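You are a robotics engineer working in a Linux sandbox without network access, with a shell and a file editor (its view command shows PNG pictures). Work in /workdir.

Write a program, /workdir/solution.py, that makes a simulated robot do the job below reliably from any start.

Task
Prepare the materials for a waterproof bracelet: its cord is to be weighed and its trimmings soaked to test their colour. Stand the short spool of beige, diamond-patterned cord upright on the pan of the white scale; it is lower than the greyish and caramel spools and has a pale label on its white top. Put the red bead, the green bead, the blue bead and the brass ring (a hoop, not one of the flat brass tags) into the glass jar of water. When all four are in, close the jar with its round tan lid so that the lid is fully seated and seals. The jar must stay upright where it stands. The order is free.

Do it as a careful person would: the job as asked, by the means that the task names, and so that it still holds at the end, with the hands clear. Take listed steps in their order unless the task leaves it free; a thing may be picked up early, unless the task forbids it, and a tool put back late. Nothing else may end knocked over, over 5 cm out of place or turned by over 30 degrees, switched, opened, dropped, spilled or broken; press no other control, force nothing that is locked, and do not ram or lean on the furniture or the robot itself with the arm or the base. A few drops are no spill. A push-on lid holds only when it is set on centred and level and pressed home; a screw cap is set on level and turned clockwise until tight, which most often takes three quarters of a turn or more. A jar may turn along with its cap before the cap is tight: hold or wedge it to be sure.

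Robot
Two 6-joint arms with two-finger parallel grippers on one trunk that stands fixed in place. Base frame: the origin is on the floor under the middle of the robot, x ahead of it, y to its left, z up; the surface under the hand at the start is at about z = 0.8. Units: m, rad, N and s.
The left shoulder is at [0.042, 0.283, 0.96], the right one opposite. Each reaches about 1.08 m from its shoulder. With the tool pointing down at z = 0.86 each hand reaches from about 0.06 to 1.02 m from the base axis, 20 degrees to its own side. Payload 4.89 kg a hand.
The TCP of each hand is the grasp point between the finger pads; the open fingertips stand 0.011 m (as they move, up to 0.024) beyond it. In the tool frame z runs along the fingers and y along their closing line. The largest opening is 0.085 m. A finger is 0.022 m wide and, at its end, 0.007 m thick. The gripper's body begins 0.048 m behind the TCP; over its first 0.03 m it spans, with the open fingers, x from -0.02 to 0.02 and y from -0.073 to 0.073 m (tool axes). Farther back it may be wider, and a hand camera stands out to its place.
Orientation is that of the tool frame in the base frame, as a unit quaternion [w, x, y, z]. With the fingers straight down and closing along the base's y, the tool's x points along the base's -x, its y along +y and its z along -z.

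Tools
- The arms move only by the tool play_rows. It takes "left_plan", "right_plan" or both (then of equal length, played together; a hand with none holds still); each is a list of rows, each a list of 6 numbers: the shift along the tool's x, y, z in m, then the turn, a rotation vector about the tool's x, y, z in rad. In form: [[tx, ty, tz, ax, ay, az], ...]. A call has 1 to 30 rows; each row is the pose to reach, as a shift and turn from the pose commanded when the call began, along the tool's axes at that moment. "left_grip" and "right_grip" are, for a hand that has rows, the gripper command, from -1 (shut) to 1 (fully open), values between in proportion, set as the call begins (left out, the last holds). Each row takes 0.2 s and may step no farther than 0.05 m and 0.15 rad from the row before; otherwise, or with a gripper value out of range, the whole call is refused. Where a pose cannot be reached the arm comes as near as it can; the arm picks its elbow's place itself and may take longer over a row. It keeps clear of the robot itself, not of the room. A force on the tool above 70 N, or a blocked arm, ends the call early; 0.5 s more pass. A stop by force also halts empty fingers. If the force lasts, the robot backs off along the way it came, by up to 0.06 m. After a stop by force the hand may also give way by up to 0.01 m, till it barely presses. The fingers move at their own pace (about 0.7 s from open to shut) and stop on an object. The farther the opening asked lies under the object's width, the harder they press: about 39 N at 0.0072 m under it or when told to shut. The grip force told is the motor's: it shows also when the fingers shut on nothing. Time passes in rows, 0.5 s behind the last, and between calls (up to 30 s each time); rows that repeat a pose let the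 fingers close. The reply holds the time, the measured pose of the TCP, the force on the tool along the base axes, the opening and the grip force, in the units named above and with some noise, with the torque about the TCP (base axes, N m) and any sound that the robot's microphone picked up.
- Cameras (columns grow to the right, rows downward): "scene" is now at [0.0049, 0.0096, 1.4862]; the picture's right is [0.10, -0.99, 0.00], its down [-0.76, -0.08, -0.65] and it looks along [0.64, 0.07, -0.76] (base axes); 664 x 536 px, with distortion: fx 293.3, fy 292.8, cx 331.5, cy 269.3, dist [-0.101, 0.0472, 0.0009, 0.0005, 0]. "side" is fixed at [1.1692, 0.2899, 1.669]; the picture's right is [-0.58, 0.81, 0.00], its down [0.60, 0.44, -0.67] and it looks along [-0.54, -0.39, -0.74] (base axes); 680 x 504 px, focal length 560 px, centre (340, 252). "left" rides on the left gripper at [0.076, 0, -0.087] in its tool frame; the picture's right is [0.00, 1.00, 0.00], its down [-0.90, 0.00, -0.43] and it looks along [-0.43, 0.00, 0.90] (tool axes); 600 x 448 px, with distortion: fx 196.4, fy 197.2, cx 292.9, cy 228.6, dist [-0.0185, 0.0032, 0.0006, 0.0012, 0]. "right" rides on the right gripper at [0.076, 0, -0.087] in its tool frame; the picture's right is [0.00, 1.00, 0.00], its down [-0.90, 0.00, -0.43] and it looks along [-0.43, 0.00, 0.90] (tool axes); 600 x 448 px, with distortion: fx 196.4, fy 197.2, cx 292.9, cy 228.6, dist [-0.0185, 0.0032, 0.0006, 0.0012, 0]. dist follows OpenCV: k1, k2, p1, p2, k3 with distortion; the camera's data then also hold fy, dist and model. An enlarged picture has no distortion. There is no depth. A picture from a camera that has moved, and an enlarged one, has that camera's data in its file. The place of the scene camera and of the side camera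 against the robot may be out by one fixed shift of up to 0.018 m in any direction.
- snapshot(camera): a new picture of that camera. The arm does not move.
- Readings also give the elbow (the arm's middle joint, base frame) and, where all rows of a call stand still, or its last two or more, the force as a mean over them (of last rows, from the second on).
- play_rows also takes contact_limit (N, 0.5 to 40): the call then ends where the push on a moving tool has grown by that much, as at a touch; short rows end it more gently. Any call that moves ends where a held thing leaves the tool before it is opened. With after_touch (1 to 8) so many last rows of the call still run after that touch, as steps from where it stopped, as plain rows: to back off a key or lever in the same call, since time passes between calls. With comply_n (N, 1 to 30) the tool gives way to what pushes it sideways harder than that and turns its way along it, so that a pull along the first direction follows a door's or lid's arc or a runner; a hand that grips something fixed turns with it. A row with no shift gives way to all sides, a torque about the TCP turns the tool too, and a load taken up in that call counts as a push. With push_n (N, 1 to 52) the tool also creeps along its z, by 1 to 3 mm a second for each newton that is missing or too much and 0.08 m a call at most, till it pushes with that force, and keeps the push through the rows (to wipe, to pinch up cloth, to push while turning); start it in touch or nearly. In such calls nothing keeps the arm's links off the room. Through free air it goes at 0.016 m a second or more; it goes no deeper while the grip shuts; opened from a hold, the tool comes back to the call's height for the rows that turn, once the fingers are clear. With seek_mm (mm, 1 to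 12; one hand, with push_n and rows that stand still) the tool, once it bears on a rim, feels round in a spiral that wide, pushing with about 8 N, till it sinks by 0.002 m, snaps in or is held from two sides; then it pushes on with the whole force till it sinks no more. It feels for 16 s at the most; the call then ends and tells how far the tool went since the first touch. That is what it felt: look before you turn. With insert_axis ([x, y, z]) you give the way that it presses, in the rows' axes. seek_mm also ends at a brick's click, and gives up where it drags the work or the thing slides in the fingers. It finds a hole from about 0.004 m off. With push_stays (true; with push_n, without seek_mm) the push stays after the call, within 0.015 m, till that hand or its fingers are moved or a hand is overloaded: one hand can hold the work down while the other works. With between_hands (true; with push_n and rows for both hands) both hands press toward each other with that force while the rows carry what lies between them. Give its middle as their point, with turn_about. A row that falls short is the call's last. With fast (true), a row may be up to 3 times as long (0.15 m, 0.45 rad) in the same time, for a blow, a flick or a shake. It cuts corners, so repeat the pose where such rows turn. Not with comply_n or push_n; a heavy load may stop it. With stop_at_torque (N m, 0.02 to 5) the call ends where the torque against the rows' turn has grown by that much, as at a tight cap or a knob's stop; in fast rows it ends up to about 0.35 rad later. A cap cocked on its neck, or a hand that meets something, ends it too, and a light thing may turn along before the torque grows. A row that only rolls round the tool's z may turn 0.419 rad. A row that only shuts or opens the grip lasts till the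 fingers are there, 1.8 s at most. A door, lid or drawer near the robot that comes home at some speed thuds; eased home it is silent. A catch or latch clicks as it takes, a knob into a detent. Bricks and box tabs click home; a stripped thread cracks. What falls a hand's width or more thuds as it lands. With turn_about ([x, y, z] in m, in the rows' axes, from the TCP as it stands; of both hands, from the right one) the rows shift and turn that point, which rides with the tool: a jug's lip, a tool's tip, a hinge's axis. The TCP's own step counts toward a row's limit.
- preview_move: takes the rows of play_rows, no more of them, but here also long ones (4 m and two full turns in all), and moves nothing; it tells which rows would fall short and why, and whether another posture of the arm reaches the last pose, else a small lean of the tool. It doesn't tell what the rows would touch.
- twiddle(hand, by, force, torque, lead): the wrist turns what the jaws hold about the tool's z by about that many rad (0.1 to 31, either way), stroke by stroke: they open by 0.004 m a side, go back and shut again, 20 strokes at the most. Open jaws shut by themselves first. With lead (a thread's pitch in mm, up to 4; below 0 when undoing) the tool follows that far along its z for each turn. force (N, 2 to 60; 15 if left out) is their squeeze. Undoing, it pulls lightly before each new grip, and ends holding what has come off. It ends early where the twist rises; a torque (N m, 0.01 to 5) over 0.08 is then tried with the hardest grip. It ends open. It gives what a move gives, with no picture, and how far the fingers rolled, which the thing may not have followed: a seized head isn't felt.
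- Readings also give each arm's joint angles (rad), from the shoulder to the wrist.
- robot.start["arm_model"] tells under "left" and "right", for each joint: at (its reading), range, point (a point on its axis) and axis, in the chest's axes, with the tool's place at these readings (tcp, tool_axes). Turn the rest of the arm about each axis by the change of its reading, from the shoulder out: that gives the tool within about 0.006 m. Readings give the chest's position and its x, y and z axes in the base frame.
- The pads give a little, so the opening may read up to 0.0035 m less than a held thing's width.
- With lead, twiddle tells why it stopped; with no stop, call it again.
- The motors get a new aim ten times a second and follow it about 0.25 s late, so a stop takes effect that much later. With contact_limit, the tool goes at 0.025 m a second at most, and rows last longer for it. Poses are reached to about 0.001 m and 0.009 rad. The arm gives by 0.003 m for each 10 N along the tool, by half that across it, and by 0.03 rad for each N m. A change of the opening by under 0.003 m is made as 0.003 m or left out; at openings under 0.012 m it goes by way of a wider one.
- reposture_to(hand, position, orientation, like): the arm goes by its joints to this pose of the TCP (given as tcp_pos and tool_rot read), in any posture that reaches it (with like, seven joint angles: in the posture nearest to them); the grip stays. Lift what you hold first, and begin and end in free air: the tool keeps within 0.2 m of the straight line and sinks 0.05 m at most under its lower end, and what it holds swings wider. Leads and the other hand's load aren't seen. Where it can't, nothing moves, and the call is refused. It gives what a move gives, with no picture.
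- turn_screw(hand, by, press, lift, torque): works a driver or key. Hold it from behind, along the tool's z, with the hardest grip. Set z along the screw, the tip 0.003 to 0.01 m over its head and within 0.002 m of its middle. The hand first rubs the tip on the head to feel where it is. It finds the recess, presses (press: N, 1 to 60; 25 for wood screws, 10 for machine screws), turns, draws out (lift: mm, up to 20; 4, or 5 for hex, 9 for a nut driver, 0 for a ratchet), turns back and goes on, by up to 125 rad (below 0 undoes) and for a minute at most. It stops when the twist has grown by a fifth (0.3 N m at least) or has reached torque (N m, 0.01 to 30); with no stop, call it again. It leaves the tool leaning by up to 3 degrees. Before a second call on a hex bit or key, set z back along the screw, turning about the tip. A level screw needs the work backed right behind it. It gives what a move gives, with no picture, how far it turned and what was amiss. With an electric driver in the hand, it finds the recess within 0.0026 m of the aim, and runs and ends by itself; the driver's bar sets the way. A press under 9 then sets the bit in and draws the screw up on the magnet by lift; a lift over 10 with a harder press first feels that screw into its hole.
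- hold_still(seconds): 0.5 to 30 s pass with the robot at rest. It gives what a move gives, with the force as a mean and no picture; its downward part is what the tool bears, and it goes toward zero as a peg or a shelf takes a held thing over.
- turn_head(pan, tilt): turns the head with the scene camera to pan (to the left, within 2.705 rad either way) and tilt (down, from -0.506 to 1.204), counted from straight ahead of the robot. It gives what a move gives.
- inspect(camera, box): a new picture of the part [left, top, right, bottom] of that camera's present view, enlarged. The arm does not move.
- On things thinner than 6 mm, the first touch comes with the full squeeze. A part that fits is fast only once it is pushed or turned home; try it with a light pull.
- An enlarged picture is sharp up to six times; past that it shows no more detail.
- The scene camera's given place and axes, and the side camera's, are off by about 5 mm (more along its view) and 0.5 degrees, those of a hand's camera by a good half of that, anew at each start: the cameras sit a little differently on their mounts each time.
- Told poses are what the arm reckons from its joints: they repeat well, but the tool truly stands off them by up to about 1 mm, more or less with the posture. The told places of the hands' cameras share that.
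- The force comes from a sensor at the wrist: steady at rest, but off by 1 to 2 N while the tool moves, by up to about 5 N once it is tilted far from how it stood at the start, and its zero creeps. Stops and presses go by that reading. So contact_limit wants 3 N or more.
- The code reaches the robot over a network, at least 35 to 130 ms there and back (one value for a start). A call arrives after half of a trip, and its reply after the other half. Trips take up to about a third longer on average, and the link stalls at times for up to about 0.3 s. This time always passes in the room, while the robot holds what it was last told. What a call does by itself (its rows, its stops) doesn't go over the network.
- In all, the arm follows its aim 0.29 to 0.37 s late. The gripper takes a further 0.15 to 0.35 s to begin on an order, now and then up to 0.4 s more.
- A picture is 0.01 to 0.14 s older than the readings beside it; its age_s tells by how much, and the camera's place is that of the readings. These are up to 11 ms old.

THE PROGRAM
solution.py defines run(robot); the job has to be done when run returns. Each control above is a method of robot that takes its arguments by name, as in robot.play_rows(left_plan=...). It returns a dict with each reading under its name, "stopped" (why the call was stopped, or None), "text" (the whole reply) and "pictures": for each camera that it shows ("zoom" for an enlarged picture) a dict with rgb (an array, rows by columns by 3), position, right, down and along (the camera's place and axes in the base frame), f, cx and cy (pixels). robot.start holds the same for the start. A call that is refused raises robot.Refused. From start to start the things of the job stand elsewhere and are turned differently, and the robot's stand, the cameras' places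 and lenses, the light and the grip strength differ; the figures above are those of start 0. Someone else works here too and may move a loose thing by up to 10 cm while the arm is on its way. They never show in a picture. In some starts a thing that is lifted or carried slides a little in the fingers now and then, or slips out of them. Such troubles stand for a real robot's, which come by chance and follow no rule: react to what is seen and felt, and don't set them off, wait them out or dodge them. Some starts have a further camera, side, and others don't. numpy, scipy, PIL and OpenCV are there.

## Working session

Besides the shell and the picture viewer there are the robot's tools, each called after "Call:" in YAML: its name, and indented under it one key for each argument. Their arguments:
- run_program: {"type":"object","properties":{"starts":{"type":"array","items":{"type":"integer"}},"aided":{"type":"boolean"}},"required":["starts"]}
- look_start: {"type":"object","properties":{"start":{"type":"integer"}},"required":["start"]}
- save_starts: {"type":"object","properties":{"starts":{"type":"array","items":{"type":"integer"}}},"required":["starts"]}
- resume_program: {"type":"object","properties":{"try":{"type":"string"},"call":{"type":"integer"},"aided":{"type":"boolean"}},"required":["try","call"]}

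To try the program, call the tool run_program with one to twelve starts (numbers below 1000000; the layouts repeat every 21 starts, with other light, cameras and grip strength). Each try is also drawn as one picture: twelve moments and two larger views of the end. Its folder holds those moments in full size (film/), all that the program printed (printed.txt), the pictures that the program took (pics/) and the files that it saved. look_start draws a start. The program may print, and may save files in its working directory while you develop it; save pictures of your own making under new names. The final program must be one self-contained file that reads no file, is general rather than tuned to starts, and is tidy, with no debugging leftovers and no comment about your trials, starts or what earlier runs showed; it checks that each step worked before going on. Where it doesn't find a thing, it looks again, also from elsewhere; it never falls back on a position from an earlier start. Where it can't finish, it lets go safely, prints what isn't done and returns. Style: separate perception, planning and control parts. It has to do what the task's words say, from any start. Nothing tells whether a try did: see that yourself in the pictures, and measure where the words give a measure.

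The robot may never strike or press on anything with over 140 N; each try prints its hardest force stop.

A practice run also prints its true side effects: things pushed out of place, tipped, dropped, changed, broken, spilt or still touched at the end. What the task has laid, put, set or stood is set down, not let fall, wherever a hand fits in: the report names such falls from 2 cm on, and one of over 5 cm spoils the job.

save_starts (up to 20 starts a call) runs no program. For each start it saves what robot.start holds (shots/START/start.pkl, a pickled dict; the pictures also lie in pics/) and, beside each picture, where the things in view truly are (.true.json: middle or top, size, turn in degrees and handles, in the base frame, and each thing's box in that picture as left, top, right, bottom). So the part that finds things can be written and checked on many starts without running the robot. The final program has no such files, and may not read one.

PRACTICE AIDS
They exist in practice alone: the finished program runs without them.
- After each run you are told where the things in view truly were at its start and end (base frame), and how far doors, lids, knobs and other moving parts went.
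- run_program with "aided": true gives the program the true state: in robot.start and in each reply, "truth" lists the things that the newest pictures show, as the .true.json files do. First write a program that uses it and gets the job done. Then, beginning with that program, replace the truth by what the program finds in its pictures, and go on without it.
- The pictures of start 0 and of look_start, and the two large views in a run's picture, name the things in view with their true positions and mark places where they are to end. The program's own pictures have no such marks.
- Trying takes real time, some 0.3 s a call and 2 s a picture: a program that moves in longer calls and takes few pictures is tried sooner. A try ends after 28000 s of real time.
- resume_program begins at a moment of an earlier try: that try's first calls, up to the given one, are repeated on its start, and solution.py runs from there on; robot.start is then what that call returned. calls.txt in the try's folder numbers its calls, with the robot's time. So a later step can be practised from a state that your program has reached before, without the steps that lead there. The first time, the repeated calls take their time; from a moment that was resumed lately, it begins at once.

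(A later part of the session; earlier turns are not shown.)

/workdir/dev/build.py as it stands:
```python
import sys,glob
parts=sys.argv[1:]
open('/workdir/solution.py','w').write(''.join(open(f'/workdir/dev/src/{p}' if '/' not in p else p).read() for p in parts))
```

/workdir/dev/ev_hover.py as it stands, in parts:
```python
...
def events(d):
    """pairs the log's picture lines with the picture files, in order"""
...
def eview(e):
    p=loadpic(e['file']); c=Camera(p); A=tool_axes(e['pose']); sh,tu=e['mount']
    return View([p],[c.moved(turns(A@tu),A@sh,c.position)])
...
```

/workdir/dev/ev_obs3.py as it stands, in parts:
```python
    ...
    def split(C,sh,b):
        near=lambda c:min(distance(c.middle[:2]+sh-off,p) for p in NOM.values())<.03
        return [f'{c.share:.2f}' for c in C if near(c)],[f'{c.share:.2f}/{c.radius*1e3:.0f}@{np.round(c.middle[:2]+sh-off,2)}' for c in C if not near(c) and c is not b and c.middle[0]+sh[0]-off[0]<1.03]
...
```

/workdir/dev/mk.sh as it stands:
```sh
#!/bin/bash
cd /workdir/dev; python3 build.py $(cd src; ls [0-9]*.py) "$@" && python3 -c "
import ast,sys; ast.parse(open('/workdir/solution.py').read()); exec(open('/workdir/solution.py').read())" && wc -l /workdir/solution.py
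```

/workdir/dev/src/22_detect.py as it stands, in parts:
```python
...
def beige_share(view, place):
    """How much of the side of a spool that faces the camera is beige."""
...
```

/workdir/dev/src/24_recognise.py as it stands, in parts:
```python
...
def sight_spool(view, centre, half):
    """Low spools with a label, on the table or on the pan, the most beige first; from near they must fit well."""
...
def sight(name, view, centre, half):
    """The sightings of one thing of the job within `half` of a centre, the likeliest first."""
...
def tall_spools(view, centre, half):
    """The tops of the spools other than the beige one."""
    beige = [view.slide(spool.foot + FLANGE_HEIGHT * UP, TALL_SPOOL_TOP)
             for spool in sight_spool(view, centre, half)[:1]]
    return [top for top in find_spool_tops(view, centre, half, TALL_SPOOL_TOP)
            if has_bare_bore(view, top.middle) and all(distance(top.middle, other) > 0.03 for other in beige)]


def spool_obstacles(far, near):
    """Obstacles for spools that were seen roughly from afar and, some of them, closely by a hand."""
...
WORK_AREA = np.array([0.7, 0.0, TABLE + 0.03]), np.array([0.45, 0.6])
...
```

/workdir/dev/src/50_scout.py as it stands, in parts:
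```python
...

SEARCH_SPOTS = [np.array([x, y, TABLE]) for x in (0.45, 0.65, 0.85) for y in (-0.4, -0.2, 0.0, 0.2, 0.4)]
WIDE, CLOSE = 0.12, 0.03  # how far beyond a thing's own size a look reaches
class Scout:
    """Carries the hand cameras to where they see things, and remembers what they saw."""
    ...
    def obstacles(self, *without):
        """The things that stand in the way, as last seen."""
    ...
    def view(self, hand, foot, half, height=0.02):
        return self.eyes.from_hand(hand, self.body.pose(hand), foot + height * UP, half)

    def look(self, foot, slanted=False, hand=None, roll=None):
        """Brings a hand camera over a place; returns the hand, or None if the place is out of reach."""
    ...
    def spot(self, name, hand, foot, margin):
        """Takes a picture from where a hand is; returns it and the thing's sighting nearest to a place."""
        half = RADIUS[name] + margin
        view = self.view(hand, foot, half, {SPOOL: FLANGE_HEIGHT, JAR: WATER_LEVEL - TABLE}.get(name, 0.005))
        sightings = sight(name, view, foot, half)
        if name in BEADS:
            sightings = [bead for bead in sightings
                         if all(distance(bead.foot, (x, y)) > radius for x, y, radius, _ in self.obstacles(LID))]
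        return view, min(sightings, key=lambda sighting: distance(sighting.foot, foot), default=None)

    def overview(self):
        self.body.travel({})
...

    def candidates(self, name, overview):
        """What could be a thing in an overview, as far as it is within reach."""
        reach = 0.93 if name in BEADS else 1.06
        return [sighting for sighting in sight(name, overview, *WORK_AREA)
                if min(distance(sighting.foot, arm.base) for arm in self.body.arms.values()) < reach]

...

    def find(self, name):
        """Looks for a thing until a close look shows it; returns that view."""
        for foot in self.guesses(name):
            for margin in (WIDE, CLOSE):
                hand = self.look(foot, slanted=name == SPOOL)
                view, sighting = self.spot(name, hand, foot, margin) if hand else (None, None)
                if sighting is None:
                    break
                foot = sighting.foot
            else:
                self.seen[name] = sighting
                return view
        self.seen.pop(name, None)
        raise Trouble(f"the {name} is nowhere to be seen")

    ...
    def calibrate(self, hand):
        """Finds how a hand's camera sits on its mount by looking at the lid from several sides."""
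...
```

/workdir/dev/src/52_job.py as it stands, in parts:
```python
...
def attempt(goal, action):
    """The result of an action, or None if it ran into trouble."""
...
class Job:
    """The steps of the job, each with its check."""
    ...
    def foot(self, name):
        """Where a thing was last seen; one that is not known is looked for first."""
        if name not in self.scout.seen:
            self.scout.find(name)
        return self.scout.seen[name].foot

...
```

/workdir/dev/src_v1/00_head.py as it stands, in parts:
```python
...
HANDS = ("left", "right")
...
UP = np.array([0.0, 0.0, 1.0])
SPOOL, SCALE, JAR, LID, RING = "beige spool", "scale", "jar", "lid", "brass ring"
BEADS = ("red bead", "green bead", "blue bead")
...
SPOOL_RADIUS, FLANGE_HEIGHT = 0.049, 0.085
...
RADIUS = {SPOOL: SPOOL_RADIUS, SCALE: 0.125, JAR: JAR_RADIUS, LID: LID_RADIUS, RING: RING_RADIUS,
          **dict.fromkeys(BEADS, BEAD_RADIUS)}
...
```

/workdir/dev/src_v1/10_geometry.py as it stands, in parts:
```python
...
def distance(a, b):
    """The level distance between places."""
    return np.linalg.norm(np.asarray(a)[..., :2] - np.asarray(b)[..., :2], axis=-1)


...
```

View /workdir/start0/pics/000_side.png

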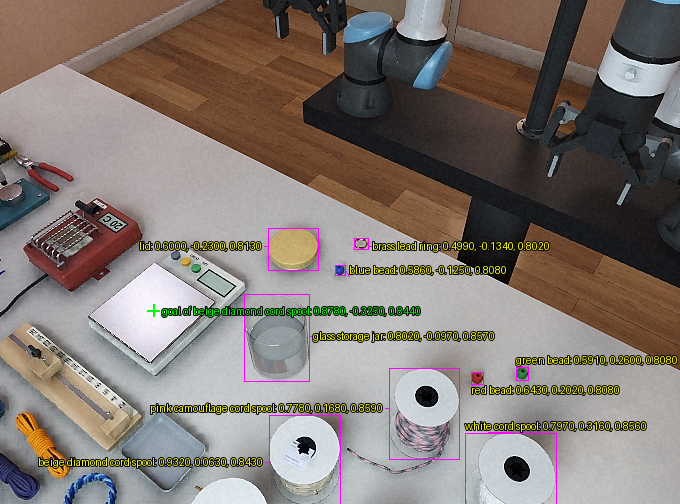

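```bash
cd /workdir; ls runs | tail -30; cat dev/ev_hover.py; cat dev/ev_sp3.py; cat dev/trace.py; cat dev/inject2.py
```

```text
021_start114
022_start109
022_start110
023_start109
023_start110
024_start115
024_start116
024_start117
024_start118
024_start119
024_start120
024_start121
024_start122
024_start123
024_start124
024_start125
025_start117
025_start119
025_start140
026_start126
026_start128
026_start131
026_start134
026_start138
026_start140
027_start127
027_start129
027_start132
027_start136
027_start138
import sys,glob,re,json
sys.path.insert(0,'/workdir/dev')
from common import loadpic
exec(''.join(open(f).read() for f in sorted(glob.glob('/workdir/dev/src/[0-4]*.py'))))
def events(d):
    """pairs the log's picture lines with the picture files, in order"""
    L=open(d+'/log.txt').read().split('\n'); F=[f for f in sorted(glob.glob(d+'/pics/*.png'),key=lambda f:int(f.split('/')[-1].split('_')[0])) if '/000_' not in f]
    k=0; pose={}; mounts={h:(np.zeros(3),np.zeros(3)) for h in HANDS}; last=None
    for i,l in enumerate(L):
        for h,p in re.findall(r' ([lr])\d+:(\[[^\]]*\])',l): pose[{'l':'left','r':'right'}[h]]=np.array(json.loads(p))
        m=re.search(r'fit_mount.*-> \((\[.*?\]), (\[.*?\])',l)
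        if m: mounts[last]=(np.array(json.loads(m[1])),np.array(json.loads(m[2])))
        m=re.search(r'picture (\w+)',l)
        if m:
            f=F[k]; k+=1; last=m[1]
            s=re.search(r'spot\((.*?), (\w+), (\[.*?\]), ([\d.]+)\) -> (.*)',L[i+1])
            if s: yield dict(file=f,name=s[1],hand=s[2],foot=np.array(json.loads(s[3])),margin=float(s[4]),result=s[5],pose=pose.get(last),mount=mounts[last])
def eview(e):
    p=loadpic(e['file']); c=Camera(p); A=tool_axes(e['pose']); sh,tu=e['mount']
    return View([p],[c.moved(turns(A@tu),A@sh,c.position)])
if __name__=='__main__':
  for d in sorted(glob.glob('/workdir/runs/017_*')):
    for e in events(d):
        if e['name']==JAR and e['pose'][2]<0.975:
            v=eview(e); r=round_edge(v,at_height(e['foot'],WATER_LEVEL),WATER_RADIUS,0.005,lambda c:-np.log(c[...,0]))
            print(e['file'][-30:],e['result'][:40],((r.middle-e['foot'])[:2]*1000).round(1),round(r.radius,4),round(r.share,2))
from ev_hover import *
import multiprocessing as mp
def one(d):
    F=[f for f in sorted(glob.glob(d+'/pics/*.png'),key=lambda f:int(f.split('/')[-1].split('_')[0])) if '/000_' not in f][:4]
    P=[loadpic(f) for f in F]; v=View(P,[Camera(p) for p in P])
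    true=[e for e in events(d) if e['name']==SPOOL and ', 0.8]' in e['result']]
    t0=np.array(json.loads(re.search(r'\[.*?\]',true[0]['result'])[0]))
    c=[(fl,t) for fl in(TABLE,PAN_TOP) for t in find_spool_tops(v,*WORK_AREA,fl+FLANGE_HEIGHT) if abs(t.radius-SPOOL_RADIUS)<.0035 and label_share(v,t.middle)>.3]
    c.sort(key=lambda x:-beige_share(v,x[1].middle))
    return d[-3:]+' '+' '.join(f"{'*' if distance(t.middle,t0)<.1 else ''}[{fl:.2f} s{t.share:.2f} r{t.radius*1e3:.0f} d{distance(t.middle,t0):.2f} b{beige_share(v,t.middle):.2f}]" for fl,t in c[:3])
if __name__=='__main__':
    print('\n'.join(mp.Pool(2).map(one,sorted(glob.glob('/workdir/runs/02[14]_*')))))


# ---- development tracing
import time as _time, traceback as _tb
def log(*a):
    with open('log.txt','a') as f: print(*a,file=f)
def _note(o): return ' | '.join(l for l in o['text'].split('\n') if l and not any(l.startswith(x) for x in('left_','right_','time','chest','head','left joints','right joints')))
def _fmt(v):
    if isinstance(v,np.ndarray): return str(v.round(4).tolist()) if v.size<8 else f'<{v.shape}>'
    if isinstance(v,dict): return '{'+', '.join(f'{k}:{_fmt(x)}' for k,x in v.items())+'}'
    if isinstance(v,(tuple,list)): return '('+', '.join(_fmt(x) for x in v[:8])+')'
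    if isinstance(v,float): return f'{v:.4f}'
    return v if isinstance(v,str) else str(v) if v is None or isinstance(v,(int,bool,np.bool_)) else type(v).__name__
_N=[0]
def _wrap(owner,name,pre=False):
    f=getattr(owner,name) if owner else globals()[name]
    def g(*a,**k):
        args=', '.join(_fmt(x) for x in a[1 if owner else 0:] if not isinstance(x,(Arm,list)) and not (isinstance(x,dict) and isinstance(next(iter(x.values()),0),Arm)))
        if pre: log(f'>> {name}({args})')
        try: r=f(*a,**k)
        except Trouble as e: log(f'!! {name}: {e}'); raise
        log(f'   {name}({args}) -> {_fmt(r)}'); return r
    setattr(owner,name,g) if owner else globals().__setitem__(name,g)
for _n in('weigh_spool','soak','close_jar','lid_is_home','spool_is_on_pan','cradle_lid','carry_lid','touch_lid','drag_lid','seat_lid','centre_lid','take_lid_off'): _wrap(Job,_n,True)
for _n in('spot','sees_in_jar','confirm_jar','between_hands'): _wrap(Scout,_n)
for _n in('fit_mount','plan_pick','plan_release','plan_carry','plan_cradle','spool_obstacles'): _wrap(None,_n)
_call=Body.call
def _c(self,control,**k):
    r=_call(self,control,**k); _N[0]+=1; o=self.reading
    hs=[h for h in HANDS if h+'_plan' in k] or HANDS
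    log(f"      #{_N[0]} t={o['time']:.1f} {control[:4]} "+' '.join(f'{a}={v:.2f}' for a,v in k.items() if not a.endswith('plan'))+' '+' '.join(f"{h[0]}{len(k.get(h+'_plan',[]))}:{_fmt(self.pose(h))} F{o[h+'_force']} w{o[h+'_grip_width']}" for h in hs).replace(', ',',')+' '+_note(o)[:150])
    return r
Body.call=_c
_pic=Eyes.picture
def _p(self,name,*a):
    _N[0]+=1; log(f'      #{_N[0]} picture {name}'); return _pic(self,name,*a)
Eyes.picture=_p
_run=run
def run(robot):
    try: _run(robot)
    except Exception: log(_tb.format_exc()); raise


# ---- injected spool slips
_rng=np.random.default_rng()
_bear=Job.bear
_left=[0]
def _b(self,hand,way,**options):
    body=self.body
    if len(way)>1 and _left[0]<4:
        _left[0]+=1
        corners=np.array([[body.aim[hand]]+[body.arms[hand].unwound(p) for p in way]]).swapaxes(0,1)
        path=np.concatenate([corners[:1],paced(corners,GENTLE)])
        k=_rng.integers(3,max(4,len(path)-4))
        log('RES inject',k,len(path),path[k,0,:3].round(3))
        for a,b,g in ((0,k-2,{}),(k-2,k+2,{hand+'_grip':0.22})):
            for f in range(a,b,21):
                part=path[f:min(f+21,b)+1]
                body.call('play_rows',**{hand+'_plan':rows_from(part[0,0],part[1:,0])},**g)
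        body.aim[hand]=body.pose(hand); body.asked[hand]=.052
        raise Trouble('injected')
    return _bear(self,hand,way,**options)
Job.bear=_b
def run(robot):
    job=Job(robot); job.prepare(); print(achieve('s',job.weigh_spool,job.spool_is_on_pan))
```

```bash
cd /workdir/dev; cat > ev_sp4.py <<'E'
from ev_hover import *
import multiprocessing as mp
def one(d):
    out=[]
    try: E=list(events(d))
    except Exception as e: return []
    for e in E:
        if e['name']!=SPOOL: continue
        v=eview(e); half=SPOOL_RADIUS+e['margin']
        for s in sight_spool(v,e['foot'],half):
            top=s.foot+FLANGE_HEIGHT*UP
            ang=np.degrees(np.arctan2(distance(v.position,top),v.position[2]-top[2]))
            out.append((d[-12:],e['file'].split('/')[-1],e['margin'],s.foot.round(3).tolist(),round(ang),round(beige_share(v,top),2)))
    return out
if __name__=='__main__':
    R=sum(mp.Pool(2).map(one,sorted(glob.glob('/workdir/runs/02[1457]_*'))),[])
    import pickle; pickle.dump(R,open('/tmp/sp4.pkl','wb'))
    print(len(R))
    for r in R:
        if r[-1]<0.5: print(r)
E
time python3 ev_sp4.py | head -120; python3 ev_sp3.py
```

```text
506
('021_start105', '057_zoom.png', 0.12, [0.932, 0.061, 0.8], 17, np.float64(0.0))
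('021_start105', '059_zoom.png', 0.03, [0.932, 0.061, 0.8], 20, np.float64(0.0))
('021_start105', '064_zoom.png', 0.12, [0.932, 0.061, 0.8], 20, np.float64(0.0))
('021_start105', '065_zoom.png', 0.03, [0.932, 0.061, 0.8], 20, np.float64(0.0))
('021_start105', '075_zoom.png', 0.03, [0.932, 0.064, 0.8], 20, np.float64(0.0))
('021_start105', '093_zoom.png', 0.12, [0.88, -0.323, 0.844], 20, np.float64(0.0))
('021_start105', '094_zoom.png', 0.03, [0.88, -0.323, 0.844], 20, np.float64(0.0))
('021_start105', '279_zoom.png', 0.12, [0.881, -0.323, 0.844], 20, np.float64(0.0))
('021_start105', '280_zoom.png', 0.03, [0.881, -0.323, 0.844], 20, np.float64(0.0))
('021_start106', '055_zoom.png', 0.12, [0.871, 0.109, 0.8], 20, np.float64(0.0))
('021_start106', '057_zoom.png', 0.03, [0.871, 0.109, 0.8], 19, np.float64(0.0))
('021_start106', '062_zoom.png', 0.12, [0.871, 0.109, 0.8], 19, np.float64(0.0))
('021_start106', '063_zoom.png', 0.03, [0.871, 0.109, 0.8], 19, np.float64(0.0))
('021_start106', '073_zoom.png', 0.03, [0.87, 0.109, 0.8], 19, np.float64(0.0))
('021_start106', '089_zoom.png', 0.12, [0.83, -0.326, 0.844], 20, np.float64(0.0))
('021_start106', '090_zoom.png', 0.03, [0.83, -0.326, 0.844], 20, np.float64(0.0))
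('021_start106', '260_zoom.png', 0.12, [0.831, -0.326, 0.844], 20, np.float64(0.0))
('021_start106', '262_zoom.png', 0.03, [0.831, -0.326, 0.844], 20, np.float64(0.0))
('021_start107', '057_zoom.png', 0.12, [0.921, 0.085, 0.8], 19, np.float64(0.0))
('021_start107', '058_zoom.png', 0.03, [0.921, 0.085, 0.8], 19, np.float64(0.0))
('021_start107', '063_zoom.png', 0.12, [0.921, 0.085, 0.8], 20, np.float64(0.0))
('021_start107', '065_zoom.png', 0.03, [0.922, 0.085, 0.8], 20, np.float64(0.0))
('021_start107', '074_zoom.png', 0.03, [0.921, 0.084, 0.8], 19, np.float64(0.0))
('021_start107', '091_zoom.png', 0.12, [0.877, -0.325, 0.844], 20, np.float64(0.0))
('021_start107', '092_zoom.png', 0.03, [0.877, -0.325, 0.844], 20, np.float64(0.0))
('021_start107', '262_zoom.png', 0.12, [0.877, -0.325, 0.844], 19, np.float64(0.0))
('021_start107', '263_zoom.png', 0.03, [0.877, -0.325, 0.844], 19, np.float64(0.0))
('021_start108', '052_zoom.png', 0.12, [0.869, 0.058, 0.8], 21, np.float64(0.0))
('021_start108', '053_zoom.png', 0.03, [0.87, 0.058, 0.8], 21, np.float64(0.0))
('021_start108', '059_zoom.png', 0.12, [0.87, 0.058, 0.8], 20, np.float64(0.0))
('021_start108', '060_zoom.png', 0.03, [0.87, 0.058, 0.8], 20, np.float64(0.0))
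('021_start108', '070_zoom.png', 0.03, [0.871, 0.058, 0.8], 19, np.float64(0.0))
('021_start108', '087_zoom.png', 0.12, [0.832, -0.379, 0.844], 19, np.float64(0.0))
('021_start108', '089_zoom.png', 0.03, [0.832, -0.379, 0.844], 19, np.float64(0.0))
('021_start108', '259_zoom.png', 0.12, [0.832, -0.379, 0.844], 19, np.float64(0.0))
('021_start108', '260_zoom.png', 0.03, [0.832, -0.38, 0.844], 19, np.float64(0.0))
('021_start109', '050_zoom.png', 0.12, [0.961, -0.011, 0.8], 17, np.float64(0.0))
('021_start109', '053_zoom.png', 0.03, [0.961, -0.011, 0.8], 20, np.float64(0.0))
('021_start109', '057_zoom.png', 0.12, [0.961, -0.012, 0.8], 20, np.float64(0.0))
('021_start109', '058_zoom.png', 0.03, [0.961, -0.011, 0.8], 20, np.float64(0.0))
('021_start109', '064_zoom.png', 0.03, [0.961, -0.01, 0.8], 19, np.float64(0.0))
('021_start109', '081_zoom.png', 0.12, [0.932, -0.376, 0.844], 20, np.float64(0.0))
('021_start109', '082_zoom.png', 0.03, [0.932, -0.376, 0.844], 20, np.float64(0.0))
('021_start109', '276_zoom.png', 0.12, [0.932, -0.377, 0.844], 20, np.float64(0.0))
('021_start109', '277_zoom.png', 0.03, [0.932, -0.377, 0.844], 20, np.float64(0.0))
('021_start110', '057_zoom.png', 0.12, [0.876, 0.111, 0.8], 25, np.float64(0.04))
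('021_start110', '059_zoom.png', 0.03, [0.876, 0.111, 0.8], 21, np.float64(0.0))
('021_start110', '064_zoom.png', 0.12, [0.876, 0.111, 0.8], 21, np.float64(0.0))
('021_start110', '065_zoom.png', 0.03, [0.876, 0.111, 0.8], 21, np.float64(0.0))
('021_start110', '073_zoom.png', 0.03, [0.875, 0.111, 0.8], 20, np.float64(0.0))
('021_start110', '094_zoom.png', 0.12, [0.828, -0.277, 0.844], 20, np.float64(0.0))
('021_start110', '095_zoom.png', 0.03, [0.828, -0.277, 0.844], 20, np.float64(0.0))
('021_start110', '281_zoom.png', 0.12, [0.828, -0.278, 0.844], 20, np.float64(0.0))
('021_start110', '283_zoom.png', 0.03, [0.828, -0.277, 0.844], 20, np.float64(0.0))
('021_start111', '052_zoom.png', 0.12, [0.886, 0.14, 0.8], 22, np.float64(0.0))
('021_start111', '055_zoom.png', 0.03, [0.886, 0.14, 0.8], 19, np.float64(0.0))
('021_start111', '060_zoom.png', 0.12, [0.886, 0.139, 0.8], 19, np.float64(0.0))
('021_start111', '061_zoom.png', 0.03, [0.886, 0.139, 0.8], 19, np.float64(0.0))
('021_start111', '069_zoom.png', 0.03, [0.887, 0.141, 0.8], 19, np.float64(0.0))
('021_start111', '088_zoom.png', 0.12, [0.83, -0.226, 0.844], 19, np.float64(0.0))
('021_start111', '090_zoom.png', 0.03, [0.83, -0.226, 0.844], 19, np.float64(0.0))
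('021_start111', '246_zoom.png', 0.12, [0.83, -0.226, 0.844], 19, np.float64(0.0))
('021_start111', '247_zoom.png', 0.03, [0.83, -0.226, 0.844], 20, np.float64(0.0))
('021_start112', '054_zoom.png', 0.12, [0.94, 0.163, 0.8], 23, np.float64(0.0))
('021_start112', '056_zoom.png', 0.03, [0.94, 0.163, 0.8], 20, np.float64(0.0))
('021_start112', '061_zoom.png', 0.12, [0.94, 0.163, 0.8], 20, np.float64(0.0))
('021_start112', '062_zoom.png', 0.03, [0.94, 0.163, 0.8], 20, np.float64(0.0))
('021_start112', '070_zoom.png', 0.03, [0.941, 0.164, 0.8], 20, np.float64(0.0))
('021_start112', '089_zoom.png', 0.12, [0.882, -0.227, 0.844], 20, np.float64(0.0))
('021_start112', '091_zoom.png', 0.03, [0.882, -0.227, 0.844], 21, np.float64(0.0))
('021_start112', '272_zoom.png', 0.12, [0.882, -0.228, 0.844], 20, np.float64(0.0))
('021_start112', '273_zoom.png', 0.03, [0.882, -0.227, 0.844], 20, np.float64(0.0))
('021_start113', '053_zoom.png', 0.12, [0.869, 0.177, 0.8], 20, np.float64(0.0))
('021_start113', '055_zoom.png', 0.03, [0.869, 0.177, 0.8], 20, np.float64(0.0))
('021_start113', '060_zoom.png', 0.12, [0.869, 0.177, 0.8], 20, np.float64(0.0))
('021_start113', '061_zoom.png', 0.03, [0.869, 0.177, 0.8], 20, np.float64(0.0))
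('021_start113', '069_zoom.png', 0.03, [0.871, 0.179, 0.8], 20, np.float64(0.0))
('021_start113', '084_zoom.png', 0.12, [0.853, 0.06, 0.8], 24, np.float64(0.02))
('021_start113', '086_zoom.png', 0.03, [0.853, 0.06, 0.8], 20, np.float64(0.0))
('021_start113', '087_zoom.png', 0.12, [0.853, 0.06, 0.8], 20, np.float64(0.0))
('021_start113', '089_zoom.png', 0.03, [0.853, 0.059, 0.8], 20, np.float64(0.0))
('021_start113', '096_zoom.png', 0.03, [0.852, 0.059, 0.8], 20, np.float64(0.0))
('021_start113', '117_zoom.png', 0.12, [0.831, -0.224, 0.844], 20, np.float64(0.0))
('021_start113', '118_zoom.png', 0.03, [0.831, -0.224, 0.844], 20, np.float64(0.0))
('021_start113', '289_zoom.png', 0.12, [0.831, -0.224, 0.844], 21, np.float64(0.0))
('021_start113', '290_zoom.png', 0.03, [0.831, -0.224, 0.844], 21, np.float64(0.0))
('021_start114', '051_zoom.png', 0.12, [0.869, 0.208, 0.8], 20, np.float64(0.0))
('021_start114', '052_zoom.png', 0.03, [0.869, 0.208, 0.8], 20, np.float64(0.0))
('021_start114', '057_zoom.png', 0.12, [0.869, 0.208, 0.8], 20, np.float64(0.0))
('021_start114', '058_zoom.png', 0.03, [0.869, 0.208, 0.8], 20, np.float64(0.0))
('021_start114', '065_zoom.png', 0.03, [0.871, 0.21, 0.8], 17, np.float64(0.0))
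('021_start114', '086_zoom.png', 0.12, [0.834, -0.222, 0.844], 21, np.float64(0.0))
('021_start114', '087_zoom.png', 0.03, [0.833, -0.222, 0.844], 21, np.float64(0.0))
('021_start114', '251_zoom.png', 0.12, [0.834, -0.222, 0.844], 20, np.float64(0.0))
('021_start114', '252_zoom.png', 0.03, [0.834, -0.222, 0.844], 20, np.float64(0.0))
('024_start115', '080_zoom.png', 0.12, [0.822, 0.093, 0.8], 22, np.float64(0.0))
('024_start115', '082_zoom.png', 0.03, [0.822, 0.093, 0.8], 21, np.float64(0.03))
('024_start115', '087_zoom.png', 0.12, [0.822, 0.093, 0.8], 21, np.float64(0.0))
('024_start115', '089_zoom.png', 0.03, [0.822, 0.093, 0.8], 20, np.float64(0.0))
('024_start115', '094_zoom.png', 0.03, [0.823, 0.093, 0.8], 19, np.float64(0.0))
('024_start115', '115_zoom.png', 0.12, [0.781, -0.277, 0.844], 20, np.float64(0.0))
('024_start115', '116_zoom.png', 0.03, [0.781, -0.278, 0.844], 20, np.float64(0.0))
('024_start115', '290_zoom.png', 0.12, [0.781, -0.277, 0.844], 21, np.float64(0.0))
('024_start115', '291_zoom.png', 0.03, [0.781, -0.277, 0.844], 21, np.float64(0.0))
('024_start116', '052_zoom.png', 0.12, [0.871, 0.208, 0.8], 22, np.float64(0.0))
('024_start116', '054_zoom.png', 0.03, [0.871, 0.208, 0.8], 19, np.float64(0.0))
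('024_start116', '059_zoom.png', 0.12, [0.871, 0.208, 0.8], 19, np.float64(0.0))
('024_start116', '060_zoom.png', 0.03, [0.871, 0.208, 0.8], 19, np.float64(0.0))
('024_start116', '067_zoom.png', 0.03, [0.871, 0.209, 0.8], 16, np.float64(0.0))
('024_start116', '087_zoom.png', 0.12, [0.834, -0.224, 0.844], 20, np.float64(0.0))
('024_start116', '089_zoom.png', 0.03, [0.834, -0.224, 0.844], 20, np.float64(0.0))
('024_start116', '272_zoom.png', 0.12, [0.835, -0.224, 0.844], 20, np.float64(0.0))
('024_start116', '274_zoom.png', 0.03, [0.835, -0.224, 0.844], 20, np.float64(0.0))
('024_start117', '054_zoom.png', 0.12, [0.97, 0.257, 0.8], 25, np.float64(0.12))
('024_start117', '057_zoom.png', 0.03, [0.97, 0.258, 0.8], 22, np.float64(0.04))
('024_start117', '062_zoom.png', 0.12, [0.97, 0.257, 0.8], 21, np.float64(0.0))
('024_start117', '064_zoom.png', 0.03, [0.97, 0.258, 0.8], 22, np.float64(0.12))
('024_start117', '072_zoom.png', 0.03, [0.971, 0.258, 0.8], 23, np.float64(0.1))
('024_start117', '075_zoom.png', 0.12, [0.971, 0.259, 0.8], 19, np.float64(0.0))
105 *[0.80 s0.61 r50 d0.01 b1.00] *[0.84 s0.65 r47 d0.06 b1.00] [0.84 s0.36 r49 d0.12 b0.04]
106 *[0.80 s0.66 r50 d0.01 b1.00] *[0.84 s0.68 r46 d0.05 b1.00] [0.80 s0.47 r52 d0.25 b0.01]
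107 *[0.80 s0.71 r49 d0.00 b1.00] *[0.84 s0.73 r46 d0.06 b0.99] [0.80 s0.68 r49 d0.13 b0.03]
108 *[0.80 s0.68 r50 d0.01 b0.94] *[0.84 s0.69 r46 d0.06 b0.90] [0.84 s0.65 r46 d0.28 b0.06]
109 *[0.80 s0.72 r50 d0.01 b1.00] *[0.84 s0.75 r46 d0.06 b1.00] [0.84 s0.58 r47 d0.19 b0.01]
110 *[0.80 s0.84 r50 d0.03 b1.00] *[0.84 s0.88 r46 d0.04 b1.00] [0.80 s0.49 r52 d0.31 b0.00]
111 *[0.80 s0.80 r49 d0.01 b1.00] *[0.84 s0.88 r46 d0.06 b1.00] [0.84 s0.57 r48 d0.29 b0.01]
112 *[0.80 s0.83 r51 d0.02 b1.00] *[0.84 s0.82 r47 d0.05 b1.00] [0.80 s0.71 r49 d0.32 b0.00]
113 *[0.80 s0.42 r49 d0.03 b1.00] [0.84 s0.57 r49 d0.24 b0.01] [0.80 s0.53 r49 d0.29 b0.00]
114 *[0.80 s0.74 r49 d0.01 b1.00] *[0.84 s0.76 r46 d0.07 b1.00] [0.84 s0.53 r46 d0.27 b0.47]
115 *[0.80 s0.75 r51 d0.02 b1.00] *[0.84 s0.80 r47 d0.04 b1.00] [0.84 s0.67 r48 d0.28 b0.01]
116 *[0.80 s0.73 r51 d0.02 b1.00] *[0.84 s0.75 r47 d0.05 b1.00] [0.80 s0.40 r46 d0.78 b0.03]
117 *[0.80 s0.62 r49 d0.03 b1.00] *[0.84 s0.70 r46 d0.06 b1.00] [0.84 s0.50 r48 d0.24 b0.02]
118 *[0.80 s0.76 r50 d0.02 b1.00] *[0.84 s0.78 r47 d0.05 b0.99] [0.84 s0.41 r50 d0.15 b0.03]
119 *[0.80 s0.75 r50 d0.02 b1.00] *[0.84 s0.76 r46 d0.05 b1.00] [0.80 s0.53 r52 d0.30 b0.01]
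120 *[0.80 s0.64 r50 d0.00 b1.00] *[0.84 s0.66 r46 d0.06 b1.00] [0.84 s0.58 r46 d0.28 b0.14]
121 *[0.80 s0.65 r51 d0.03 b1.00] *[0.84 s0.69 r47 d0.04 b1.00] [0.84 s0.45 r50 d0.28 b0.01]
122 *[0.80 s0.56 r50 d0.02 b1.00] *[0.84 s0.65 r46 d0.05 b1.00] [0.84 s0.49 r49 d0.13 b0.10]
123 *[0.80 s0.57 r50 d0.02 b1.00] *[0.84 s0.61 r46 d0.05 b1.00] [0.80 s0.50 r48 d0.29 b0.00]
124 *[0.80 s0.70 r50 d0.02 b1.00] *[0.84 s0.76 r46 d0.05 b0.99] [0.80 s0.47 r52 d0.26 b0.00]
125 *[0.80 s0.76 r50 d0.01 b1.00] *[0.84 s0.73 r46 d0.06 b1.00] [0.80 s0.52 r48 d0.28 b0.00]Traceback (most recent call last):
  File "/workdir/dev/ev_sp4.py", line 20, in <module>
    if r[-1]<0.5: print(r)
                  ~~~~~^^^
BrokenPipeError: [Errno 32] Broken pipe

real	0m25.473s
user	0m41.818s
sys	0m0.217s
```

```bash
cd /workdir/dev/src; python3 - <<'E'
import re
p='50_scout.py'; s=open(p).read()
old=s[s.index("    def candidates(self, name, overview):"):s.index("    def find(self, name):")]
new='''    def candidates(self, name, view, centre, half):
        """What could be a thing in a wide view, as far as it is within reach; the spool must show its beige side."""
        reach = 0.93 if name in BEADS else 1.06
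        return [sighting for sighting in sight(name, view, centre, half)
                if min(distance(sighting.foot, arm.base) for arm in self.body.arms.values()) < reach
                and (name != SPOOL or beige_share(view, sighting.foot + FLANGE_HEIGHT * UP) > 0.6)]

    def survey(self):
        """Notes roughly where everything is."""
        overview = self.overview()
        for name in RADIUS:
            self.seen.update((name, sighting) for sighting in self.candidates(name, overview, *WORK_AREA)[:1])
        self.rough_spools = tall_spools(overview, *WORK_AREA)
        self.spools = spool_obstacles(self.rough_spools, [])

    def guesses(self, name):
        """Where a thing may be: where it was last seen, where the head sees it, where the hands see it on a tour."""
        if name in self.seen:
            yield self.seen[name]
        yield from self.candidates(name, self.overview(), *WORK_AREA)[:3]
        for place in TOUR:
            hand = self.look(place, slanted=name == SPOOL)
            if hand:
                half = RADIUS[name] + (2 * WIDE if name == SPOOL else WIDE)
                yield from self.candidates(name, self.view(hand, place, half), place, half)[:2]

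'''
s=s.replace(old,new)
s=s.replace("SEARCH_SPOTS = [","TOUR = [")
s=s.replace("        for foot in self.guesses(name):\n","        for foot, _ in self.guesses(name):\n")
s=s.replace('''for x, y, radius, _ in self.obstacles(LID))]
''','''for x, y, radius, _ in self.obstacles(LID))]
        if name == SPOOL:  # from above, the neighbours look the same
            sightings = [spool for spool in sightings if distance(spool.foot, foot) < 0.08]
''')
open(p,'w').write(s)
E
sed -n 1,95p 50_scout.py; grep -n "SEARCH_SPOTS\|candidates" *.py ../*.py | head -20
```

```text
# ------------------------------------------------------------------------------------------------
# The job
# ------------------------------------------------------------------------------------------------

TOUR = [np.array([x, y, TABLE]) for x in (0.45, 0.65, 0.85) for y in (-0.4, -0.2, 0.0, 0.2, 0.4)]
WIDE, CLOSE = 0.12, 0.03  # how far beyond a thing's own size a look reaches


class Scout:
    """Carries the hand cameras to where they see things, and remembers what they saw."""

    def __init__(self, body):
        self.body, self.eyes = body, Eyes(body.robot, dict(body.aim))
        self.seen, self.rough_spools, self.spools, self.calibrated = {}, [], [], set()

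    def nearest_hand(self, place):
        return min(HANDS, key=lambda hand: distance(place, self.body.arms[hand].base))

    def obstacles(self, *without):
        """The things that stand in the way, as last seen."""
        cylinders = self.spools + (scale_obstacles(self.seen[SCALE]) if SCALE in self.seen else [])
        for name, height in ((JAR, JAR_RIM - TABLE), (LID, LID_TOP - TABLE), (SPOOL, HUB_HEIGHT)):
            if name in self.seen and name not in without:
                x, y, z = self.seen[name].foot
                cylinders.append((x, y, RADIUS[name], z + height))
        return cylinders

    def view(self, hand, foot, half, height=0.02):
        return self.eyes.from_hand(hand, self.body.pose(hand), foot + height * UP, half)

    def look(self, foot, slanted=False, hand=None, roll=None):
        """Brings a hand camera over a place; returns the hand, or None if the place is out of reach."""
        hand = hand or self.nearest_hand(foot)
        pose = plan_look(self.body.arms[hand], self.body.pose(hand)[3] if roll is None else roll, foot, slanted)
        if pose is None:
            return None
        self.body.travel({hand: pose})
        return hand

    def spot(self, name, hand, foot, margin):
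        """Takes a picture from where a hand is; returns it and the thing's sighting nearest to a place."""
        half = RADIUS[name] + margin
        view = self.view(hand, foot, half, {SPOOL: FLANGE_HEIGHT, JAR: WATER_LEVEL - TABLE}.get(name, 0.005))
        sightings = sight(name, view, foot, half)
        if name in BEADS:
            sightings = [bead for bead in sightings
                         if all(distance(bead.foot, (x, y)) > radius for x, y, radius, _ in self.obstacles(LID))]
        if name == SPOOL:  # from above, the neighbours look the same
            sightings = [spool for spool in sightings if distance(spool.foot, foot) < 0.08]
        return view, min(sightings, key=lambda sighting: distance(sighting.foot, foot), default=None)

    def overview(self):
        self.body.travel({})
        return self.eyes.overview()

    def candidates(self, name, view, centre, half):
        """What could be a thing in a wide view, as far as it is within reach; the spool must show its beige side."""
        reach = 0.93 if name in BEADS else 1.06
        return [sighting for sighting in sight(name, view, centre, half)
                if min(distance(sighting.foot, arm.base) for arm in self.body.arms.values()) < reach
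                and (name != SPOOL or beige_share(view, sighting.foot + FLANGE_HEIGHT * UP) > 0.6)]

    def survey(self):
        """Notes roughly where everything is."""
        overview = self.overview()
        for name in RADIUS:
            self.seen.update((name, sighting) for sighting in self.candidates(name, overview, *WORK_AREA)[:1])
        self.rough_spools = tall_spools(overview, *WORK_AREA)
        self.spools = spool_obstacles(self.rough_spools, [])

    def guesses(self, name):
        """Where a thing may be: where it was last seen, where the head sees it, where the hands see it on a tour."""
        if name in self.seen:
            yield self.seen[name]
        yield from self.candidates(name, self.overview(), *WORK_AREA)[:3]
        for place in TOUR:
            hand = self.look(place, slanted=name == SPOOL)
            if hand:
                half = RADIUS[name] + (2 * WIDE if name == SPOOL else WIDE)
                yield from self.candidates(name, self.view(hand, place, half), place, half)[:2]

    def find(self, name):
        """Looks for a thing until a close look shows it; returns that view."""
        for foot, _ in self.guesses(name):
            for margin in (WIDE, CLOSE):
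                hand = self.look(foot, slanted=name == SPOOL)
                view, sighting = self.spot(name, hand, foot, margin) if hand else (None, None)
                if sighting is None:
                    break
                foot = sighting.foot
            else:
                self.seen[name] = sighting
                return view
50_scout.py:58:    def candidates(self, name, view, centre, half):
50_scout.py:69:            self.seen.update((name, sighting) for sighting in self.candidates(name, overview, *WORK_AREA)[:1])
50_scout.py:77:        yield from self.candidates(name, self.overview(), *WORK_AREA)[:3]
50_scout.py:82:                yield from self.candidates(name, self.view(hand, place, half), place, half)[:2]
```

```bash
cd /workdir/dev; cat > inject3.py <<'E'


# ---- the tour alone
def run(robot):
    job=Job(robot); sc=job.scout; sc.survey()
    for hand in reversed(HANDS): sc.calibrate(hand)
    known=dict(sc.seen); cand=Scout.candidates
    Scout.candidates=lambda self,name,view,c,h: [] if c is WORK_AREA[0] else cand(self,name,view,c,h)
    for name in (SPOOL,RING,BEADS[1],JAR):
        del sc.seen[name]; t=job.body.reading['time']
        attempt(name,lambda: sc.find(name))
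        print(name, name in sc.seen and round(float(distance(sc.seen[name].foot,known[name].foot)),3), round(job.body.reading['time']-t))
        sc.seen.setdefault(name,known[name])
E
./mk.sh /workdir/dev/trace.py /workdir/dev/inject3.py
```

```text
1504 /workdir/solution.py
```

Call:
run_program:
  starts: [12,3,17]
  aided: true

```text
start 12: the program ran to its end; ended at 281 s after 159 calls; force stops 0; side effects: none; picture: runs/028_start12/film.png
truly, at the start (base frame, m): beige diamond cord spool middle [0.971, 0.259, 0.843], turned -81.0 degrees; scale pan top [0.929, -0.175, 0.844], turned -90.0 degrees; red bead middle [0.785, 0.107, 0.808], turned 51.0 degrees; glass storage jar middle [0.896, 0.137, 0.857], turned 91.0 degrees; green bead middle [0.768, 0.488, 0.808], turned -50.0 degrees; blue bead middle [0.611, 0.185, 0.808], turned 159.0 degrees; brass lead ring middle [0.511, 0.093, 0.802], turned -53.0 degrees; pink camouflage cord spool middle [0.828, 0.318, 0.859], turned -63.0 degrees; white cord spool middle [0.847, 0.466, 0.856], turned -90.0 degrees; lid middle [0.65, -0.08, 0.813], turned -90.0 degrees
truly, at the end (base frame, m): beige diamond cord spool middle [0.971, 0.259, 0.843], turned -81.0 degrees; scale pan top [0.929, -0.175, 0.844], turned -90.0 degrees; red bead middle [0.785, 0.107, 0.808], turned 51.0 degrees; glass storage jar middle [0.896, 0.137, 0.857], turned 91.0 degrees; green bead middle [0.768, 0.488, 0.808], turned -50.0 degrees; blue bead middle [0.611, 0.185, 0.808], turned 159.0 degrees; brass lead ring middle [0.511, 0.093, 0.802], turned -53.0 degrees; pink camouflage cord spool middle [0.828, 0.318, 0.859], turned -63.0 degrees; pink camouflage cord end middle [0.884, 0.322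, 0.804]; neon red cord spool middle [1.045, 0.368, 0.856], turned -69.0 degrees; caramel cord spool middle [1.117, 0.198, 0.857], turned -90.0 degrees; caramel cord end middle [1.083, 0.179, 0.804]; neon red cord end middle [1.044, 0.341, 0.805]; white cord spool middle [0.847, 0.466, 0.856], turned -90.0 degrees; neon yellow cord spool middle [1.167, 0.308, 0.857], turned -79.0 degrees; grey weighing dish middle [1.09, 0.02, 0.809], turned -90.0 degrees
truly, parts that move: scale's ON key slides from 0 (shut) to 4 (open) mm: -0 at the start, -0 to -0 on the way, -0 at the end; scale's ZERO key slides from 0 (shut) to 4 (open) mm: -0 at the start, -0 to -0 on the way, -0 at the end; scale's gram and metre key slides from 0 (shut) to 4 (open) mm: -0 at the start, -0 to -0 on the way, -0 at the end; scale pan slides from -2 (shut) to 8 (open) mm: -0 at the start, -0 to -0 on the way, -0 at the end; sealer's wire guard turns from 0 (shut) to 105 (open) degrees: -0 at the start, -0 to -0 on the way, -0 at the end; sealer's switch slides from 0 (shut) to 16 (open) mm: 0 at the start, 0 to 0 on the way, 0 at the end; press ram slides from -1 (shut) to 24 (open) mm: 0 at the start, 0 to 0 on the way, 0 at the end; jig's thumb screw turns from 0 (shut) to 90 (open) degrees: 0 at the start, 0 to 0 on the way, 0 at the end
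beige spool 0.025 76
brass ring 0.014 24
green bead 0.02 50
jar 0.028 72

start 3: the program ran to its end; ended at 184 s after 114 calls; force stops 0; side effects: none; picture: runs/028_start3/film.png
truly, at the start (base frame, m): beige diamond cord spool middle [0.871, 0.059, 0.843], turned -81.0 degrees; scale pan top [0.828, -0.375, 0.844], turned -90.0 degrees; red bead middle [0.636, 0.158, 0.808], turned -76.0 degrees; glass storage jar middle [0.73, -0.135, 0.857], turned 110.0 degrees; green bead middle [0.476, 0.319, 0.808], turned -138.0 degrees; blue bead middle [0.391, 0.084, 0.808], turned 99.0 degrees; brass lead ring middle [0.405, -0.162, 0.802], turned -102.0 degrees; lid middle [0.55, -0.28, 0.813], turned -90.0 degrees; scale's ON key middle [0.713, -0.385, 0.838], slid to -0.0 (shut 0.0, open 0.004); scale's ZERO key middle [0.713, -0.413, 0.838], slid to -0.0 (shut 0.0, open 0.004); scale's gram and metre key middle [0.713, -0.441, 0.838], slid to -0.0 (shut 0.0, open 0.004); scale pan middle [0.828, -0.375, 0.841], slid to -0.0 (shut -0.002, open 0.008); cord scale middle [0.795, -0.375, 0.815], turned -90.0 degrees; pink camouflage cord spool middle [0.728, 0.118, 0.859], turned -63.0 degrees
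truly, at the end (base frame, m): beige diamond cord spool middle [0.871, 0.059, 0.843], turned -81.0 degrees; scale pan top [0.828, -0.375, 0.844], turned -90.0 degrees; red bead middle [0.636, 0.158, 0.808], turned -76.0 degrees; glass storage jar middle [0.73, -0.135, 0.857], turned 110.0 degrees; green bead middle [0.476, 0.319, 0.808], turned -138.0 degrees; blue bead middle [0.391, 0.084, 0.808], turned 99.0 degrees; brass lead ring middle [0.405, -0.162, 0.802], turned -102.0 degrees; grey weighing dish middle [0.99, -0.18, 0.809], turned -90.0 degrees; caramel cord end middle [0.983, -0.022, 0.804]; caramel cord spool middle [1.017, -0.002, 0.857], turned -90.0 degrees; scale pan middle [0.828, -0.375, 0.841], slid to -0.0 (shut -0.002, open 0.008); cord scale middle [0.795, -0.375, 0.815], turned -90.0 degrees; pink camouflage cord spool middle [0.728, 0.118, 0.859], turned -63.0 degrees; scale's ON key middle [0.713, -0.385, 0.838], slid to -0.0 (shut 0.0, open 0.004); pink camouflage cord end middle [0.784, 0.122, 0.804]; scale's ZERO key middle [0.713, -0.413, 0.838], slid to -0.0 (shut 0.0, open 0.004)
truly, parts that move: scale's ON key slides from 0 (shut) to 4 (open) mm: -0 at the start, -0 to -0 on the way, -0 at the end; scale's ZERO key slides from 0 (shut) to 4 (open) mm: -0 at the start, -0 to -0 on the way, -0 at the end; scale's gram and metre key slides from 0 (shut) to 4 (open) mm: -0 at the start, -0 to -0 on the way, -0 at the end; scale pan slides from -2 (shut) to 8 (open) mm: -0 at the start, -0 to -0 on the way, -0 at the end; sealer's switch slides from 0 (shut) to 16 (open) mm: 0 at the start, 0 to 0 on the way, 0 at the end; sealer's wire guard turns from 0 (shut) to 105 (open) degrees: -0 at the start, -0 to -0 on the way, -0 at the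 end; jig's thumb screw turns from 0 (shut) to 90 (open) degrees: 0 at the start, 0 to 0 on the way, 0 at the end
beige spool 0.007 52
brass ring 0.009 13
green bead 0.01 24
jar 0.006 35

start 17: the program ran to its end; ended at 248 s after 144 calls; force stops 0; side effects: none; picture: runs/028_start17/film.png
truly, at the start (base frame, m): beige diamond cord spool middle [0.975, 0.005, 0.843], turned 48.0 degrees; scale pan top [0.928, -0.375, 0.844], turned -90.0 degrees; red bead middle [0.661, 0.119, 0.808], turned -54.0 degrees; glass storage jar middle [0.781, -0.12, 0.857], turned 116.0 degrees; green bead middle [0.679, 0.007, 0.808], turned -35.0 degrees; blue bead middle [0.485, -0.082, 0.808], turned 12.0 degrees; brass lead ring middle [0.602, -0.1, 0.802], turned 133.0 degrees; lid middle [0.65, -0.28, 0.813], turned -90.0 degrees
truly, at the end (base frame, m): beige diamond cord spool middle [0.975, 0.005, 0.843], turned 48.0 degrees; scale pan top [0.928, -0.375, 0.844], turned -90.0 degrees; red bead middle [0.661, 0.119, 0.808], turned -54.0 degrees; glass storage jar middle [0.781, -0.12, 0.857], turned 116.0 degrees; green bead middle [0.679, 0.007, 0.808], turned -35.0 degrees; blue bead middle [0.485, -0.082, 0.808], turned 12.0 degrees; brass lead ring middle [0.602, -0.1, 0.802], turned 133.0 degrees; pink camouflage cord spool middle [0.828, 0.118, 0.859], turned -63.0 degrees; grey weighing dish middle [1.09, -0.18, 0.809], turned -90.0 degrees; scale pan middle [0.928, -0.375, 0.841], slid to -0.0 (shut -0.002, open 0.008); caramel cord end middle [1.083, -0.022, 0.804]; pink camouflage cord end middle [0.884, 0.121, 0.804]; scale's ON key middle [0.813, -0.385, 0.838], slid to -0.0 (shut 0.0, open 0.004); cord scale middle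 [0.895, -0.375, 0.815], turned -90.0 degrees; caramel cord spool middle [1.117, -0.002, 0.857], turned -90.0 degrees; lid middle [0.65, -0.28, 0.813], turned -90.0 degrees
truly, parts that move: scale's ON key slides from 0 (shut) to 4 (open) mm: -0 at the start, -0 to -0 on the way, -0 at the end; scale's ZERO key slides from 0 (shut) to 4 (open) mm: -0 at the start, -0 to -0 on the way, -0 at the end; scale's gram and metre key slides from 0 (shut) to 4 (open) mm: -0 at the start, -0 to -0 on the way, -0 at the end; scale pan slides from -2 (shut) to 8 (open) mm: -0 at the start, -0 to -0 on the way, -0 at the end; sealer's wire guard turns from 0 (shut) to 105 (open) degrees: -0 at the start, -0 to -0 on the way, -0 at the end; sealer's switch slides from 0 (shut) to 16 (open) mm: 0 at the start, 0 to 0 on the way, 0 at the end; jig's thumb screw turns from 0 (shut) to 90 (open) degrees: 0 at the start, 0 to 0 on the way, 0 at the end; jig's sliding post slides from 0 (shut) to 80 (open) mm: 0 at the start, 0 to 0 on the way, 0 at the end
beige spool 0.032 72
brass ring 0.019 37
green bead 0.02 45
jar 0.03 36
```

```bash
cd /workdir/dev; ./mk.sh /workdir/dev/trace.py
```

```text
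1491 /workdir/solution.py
```

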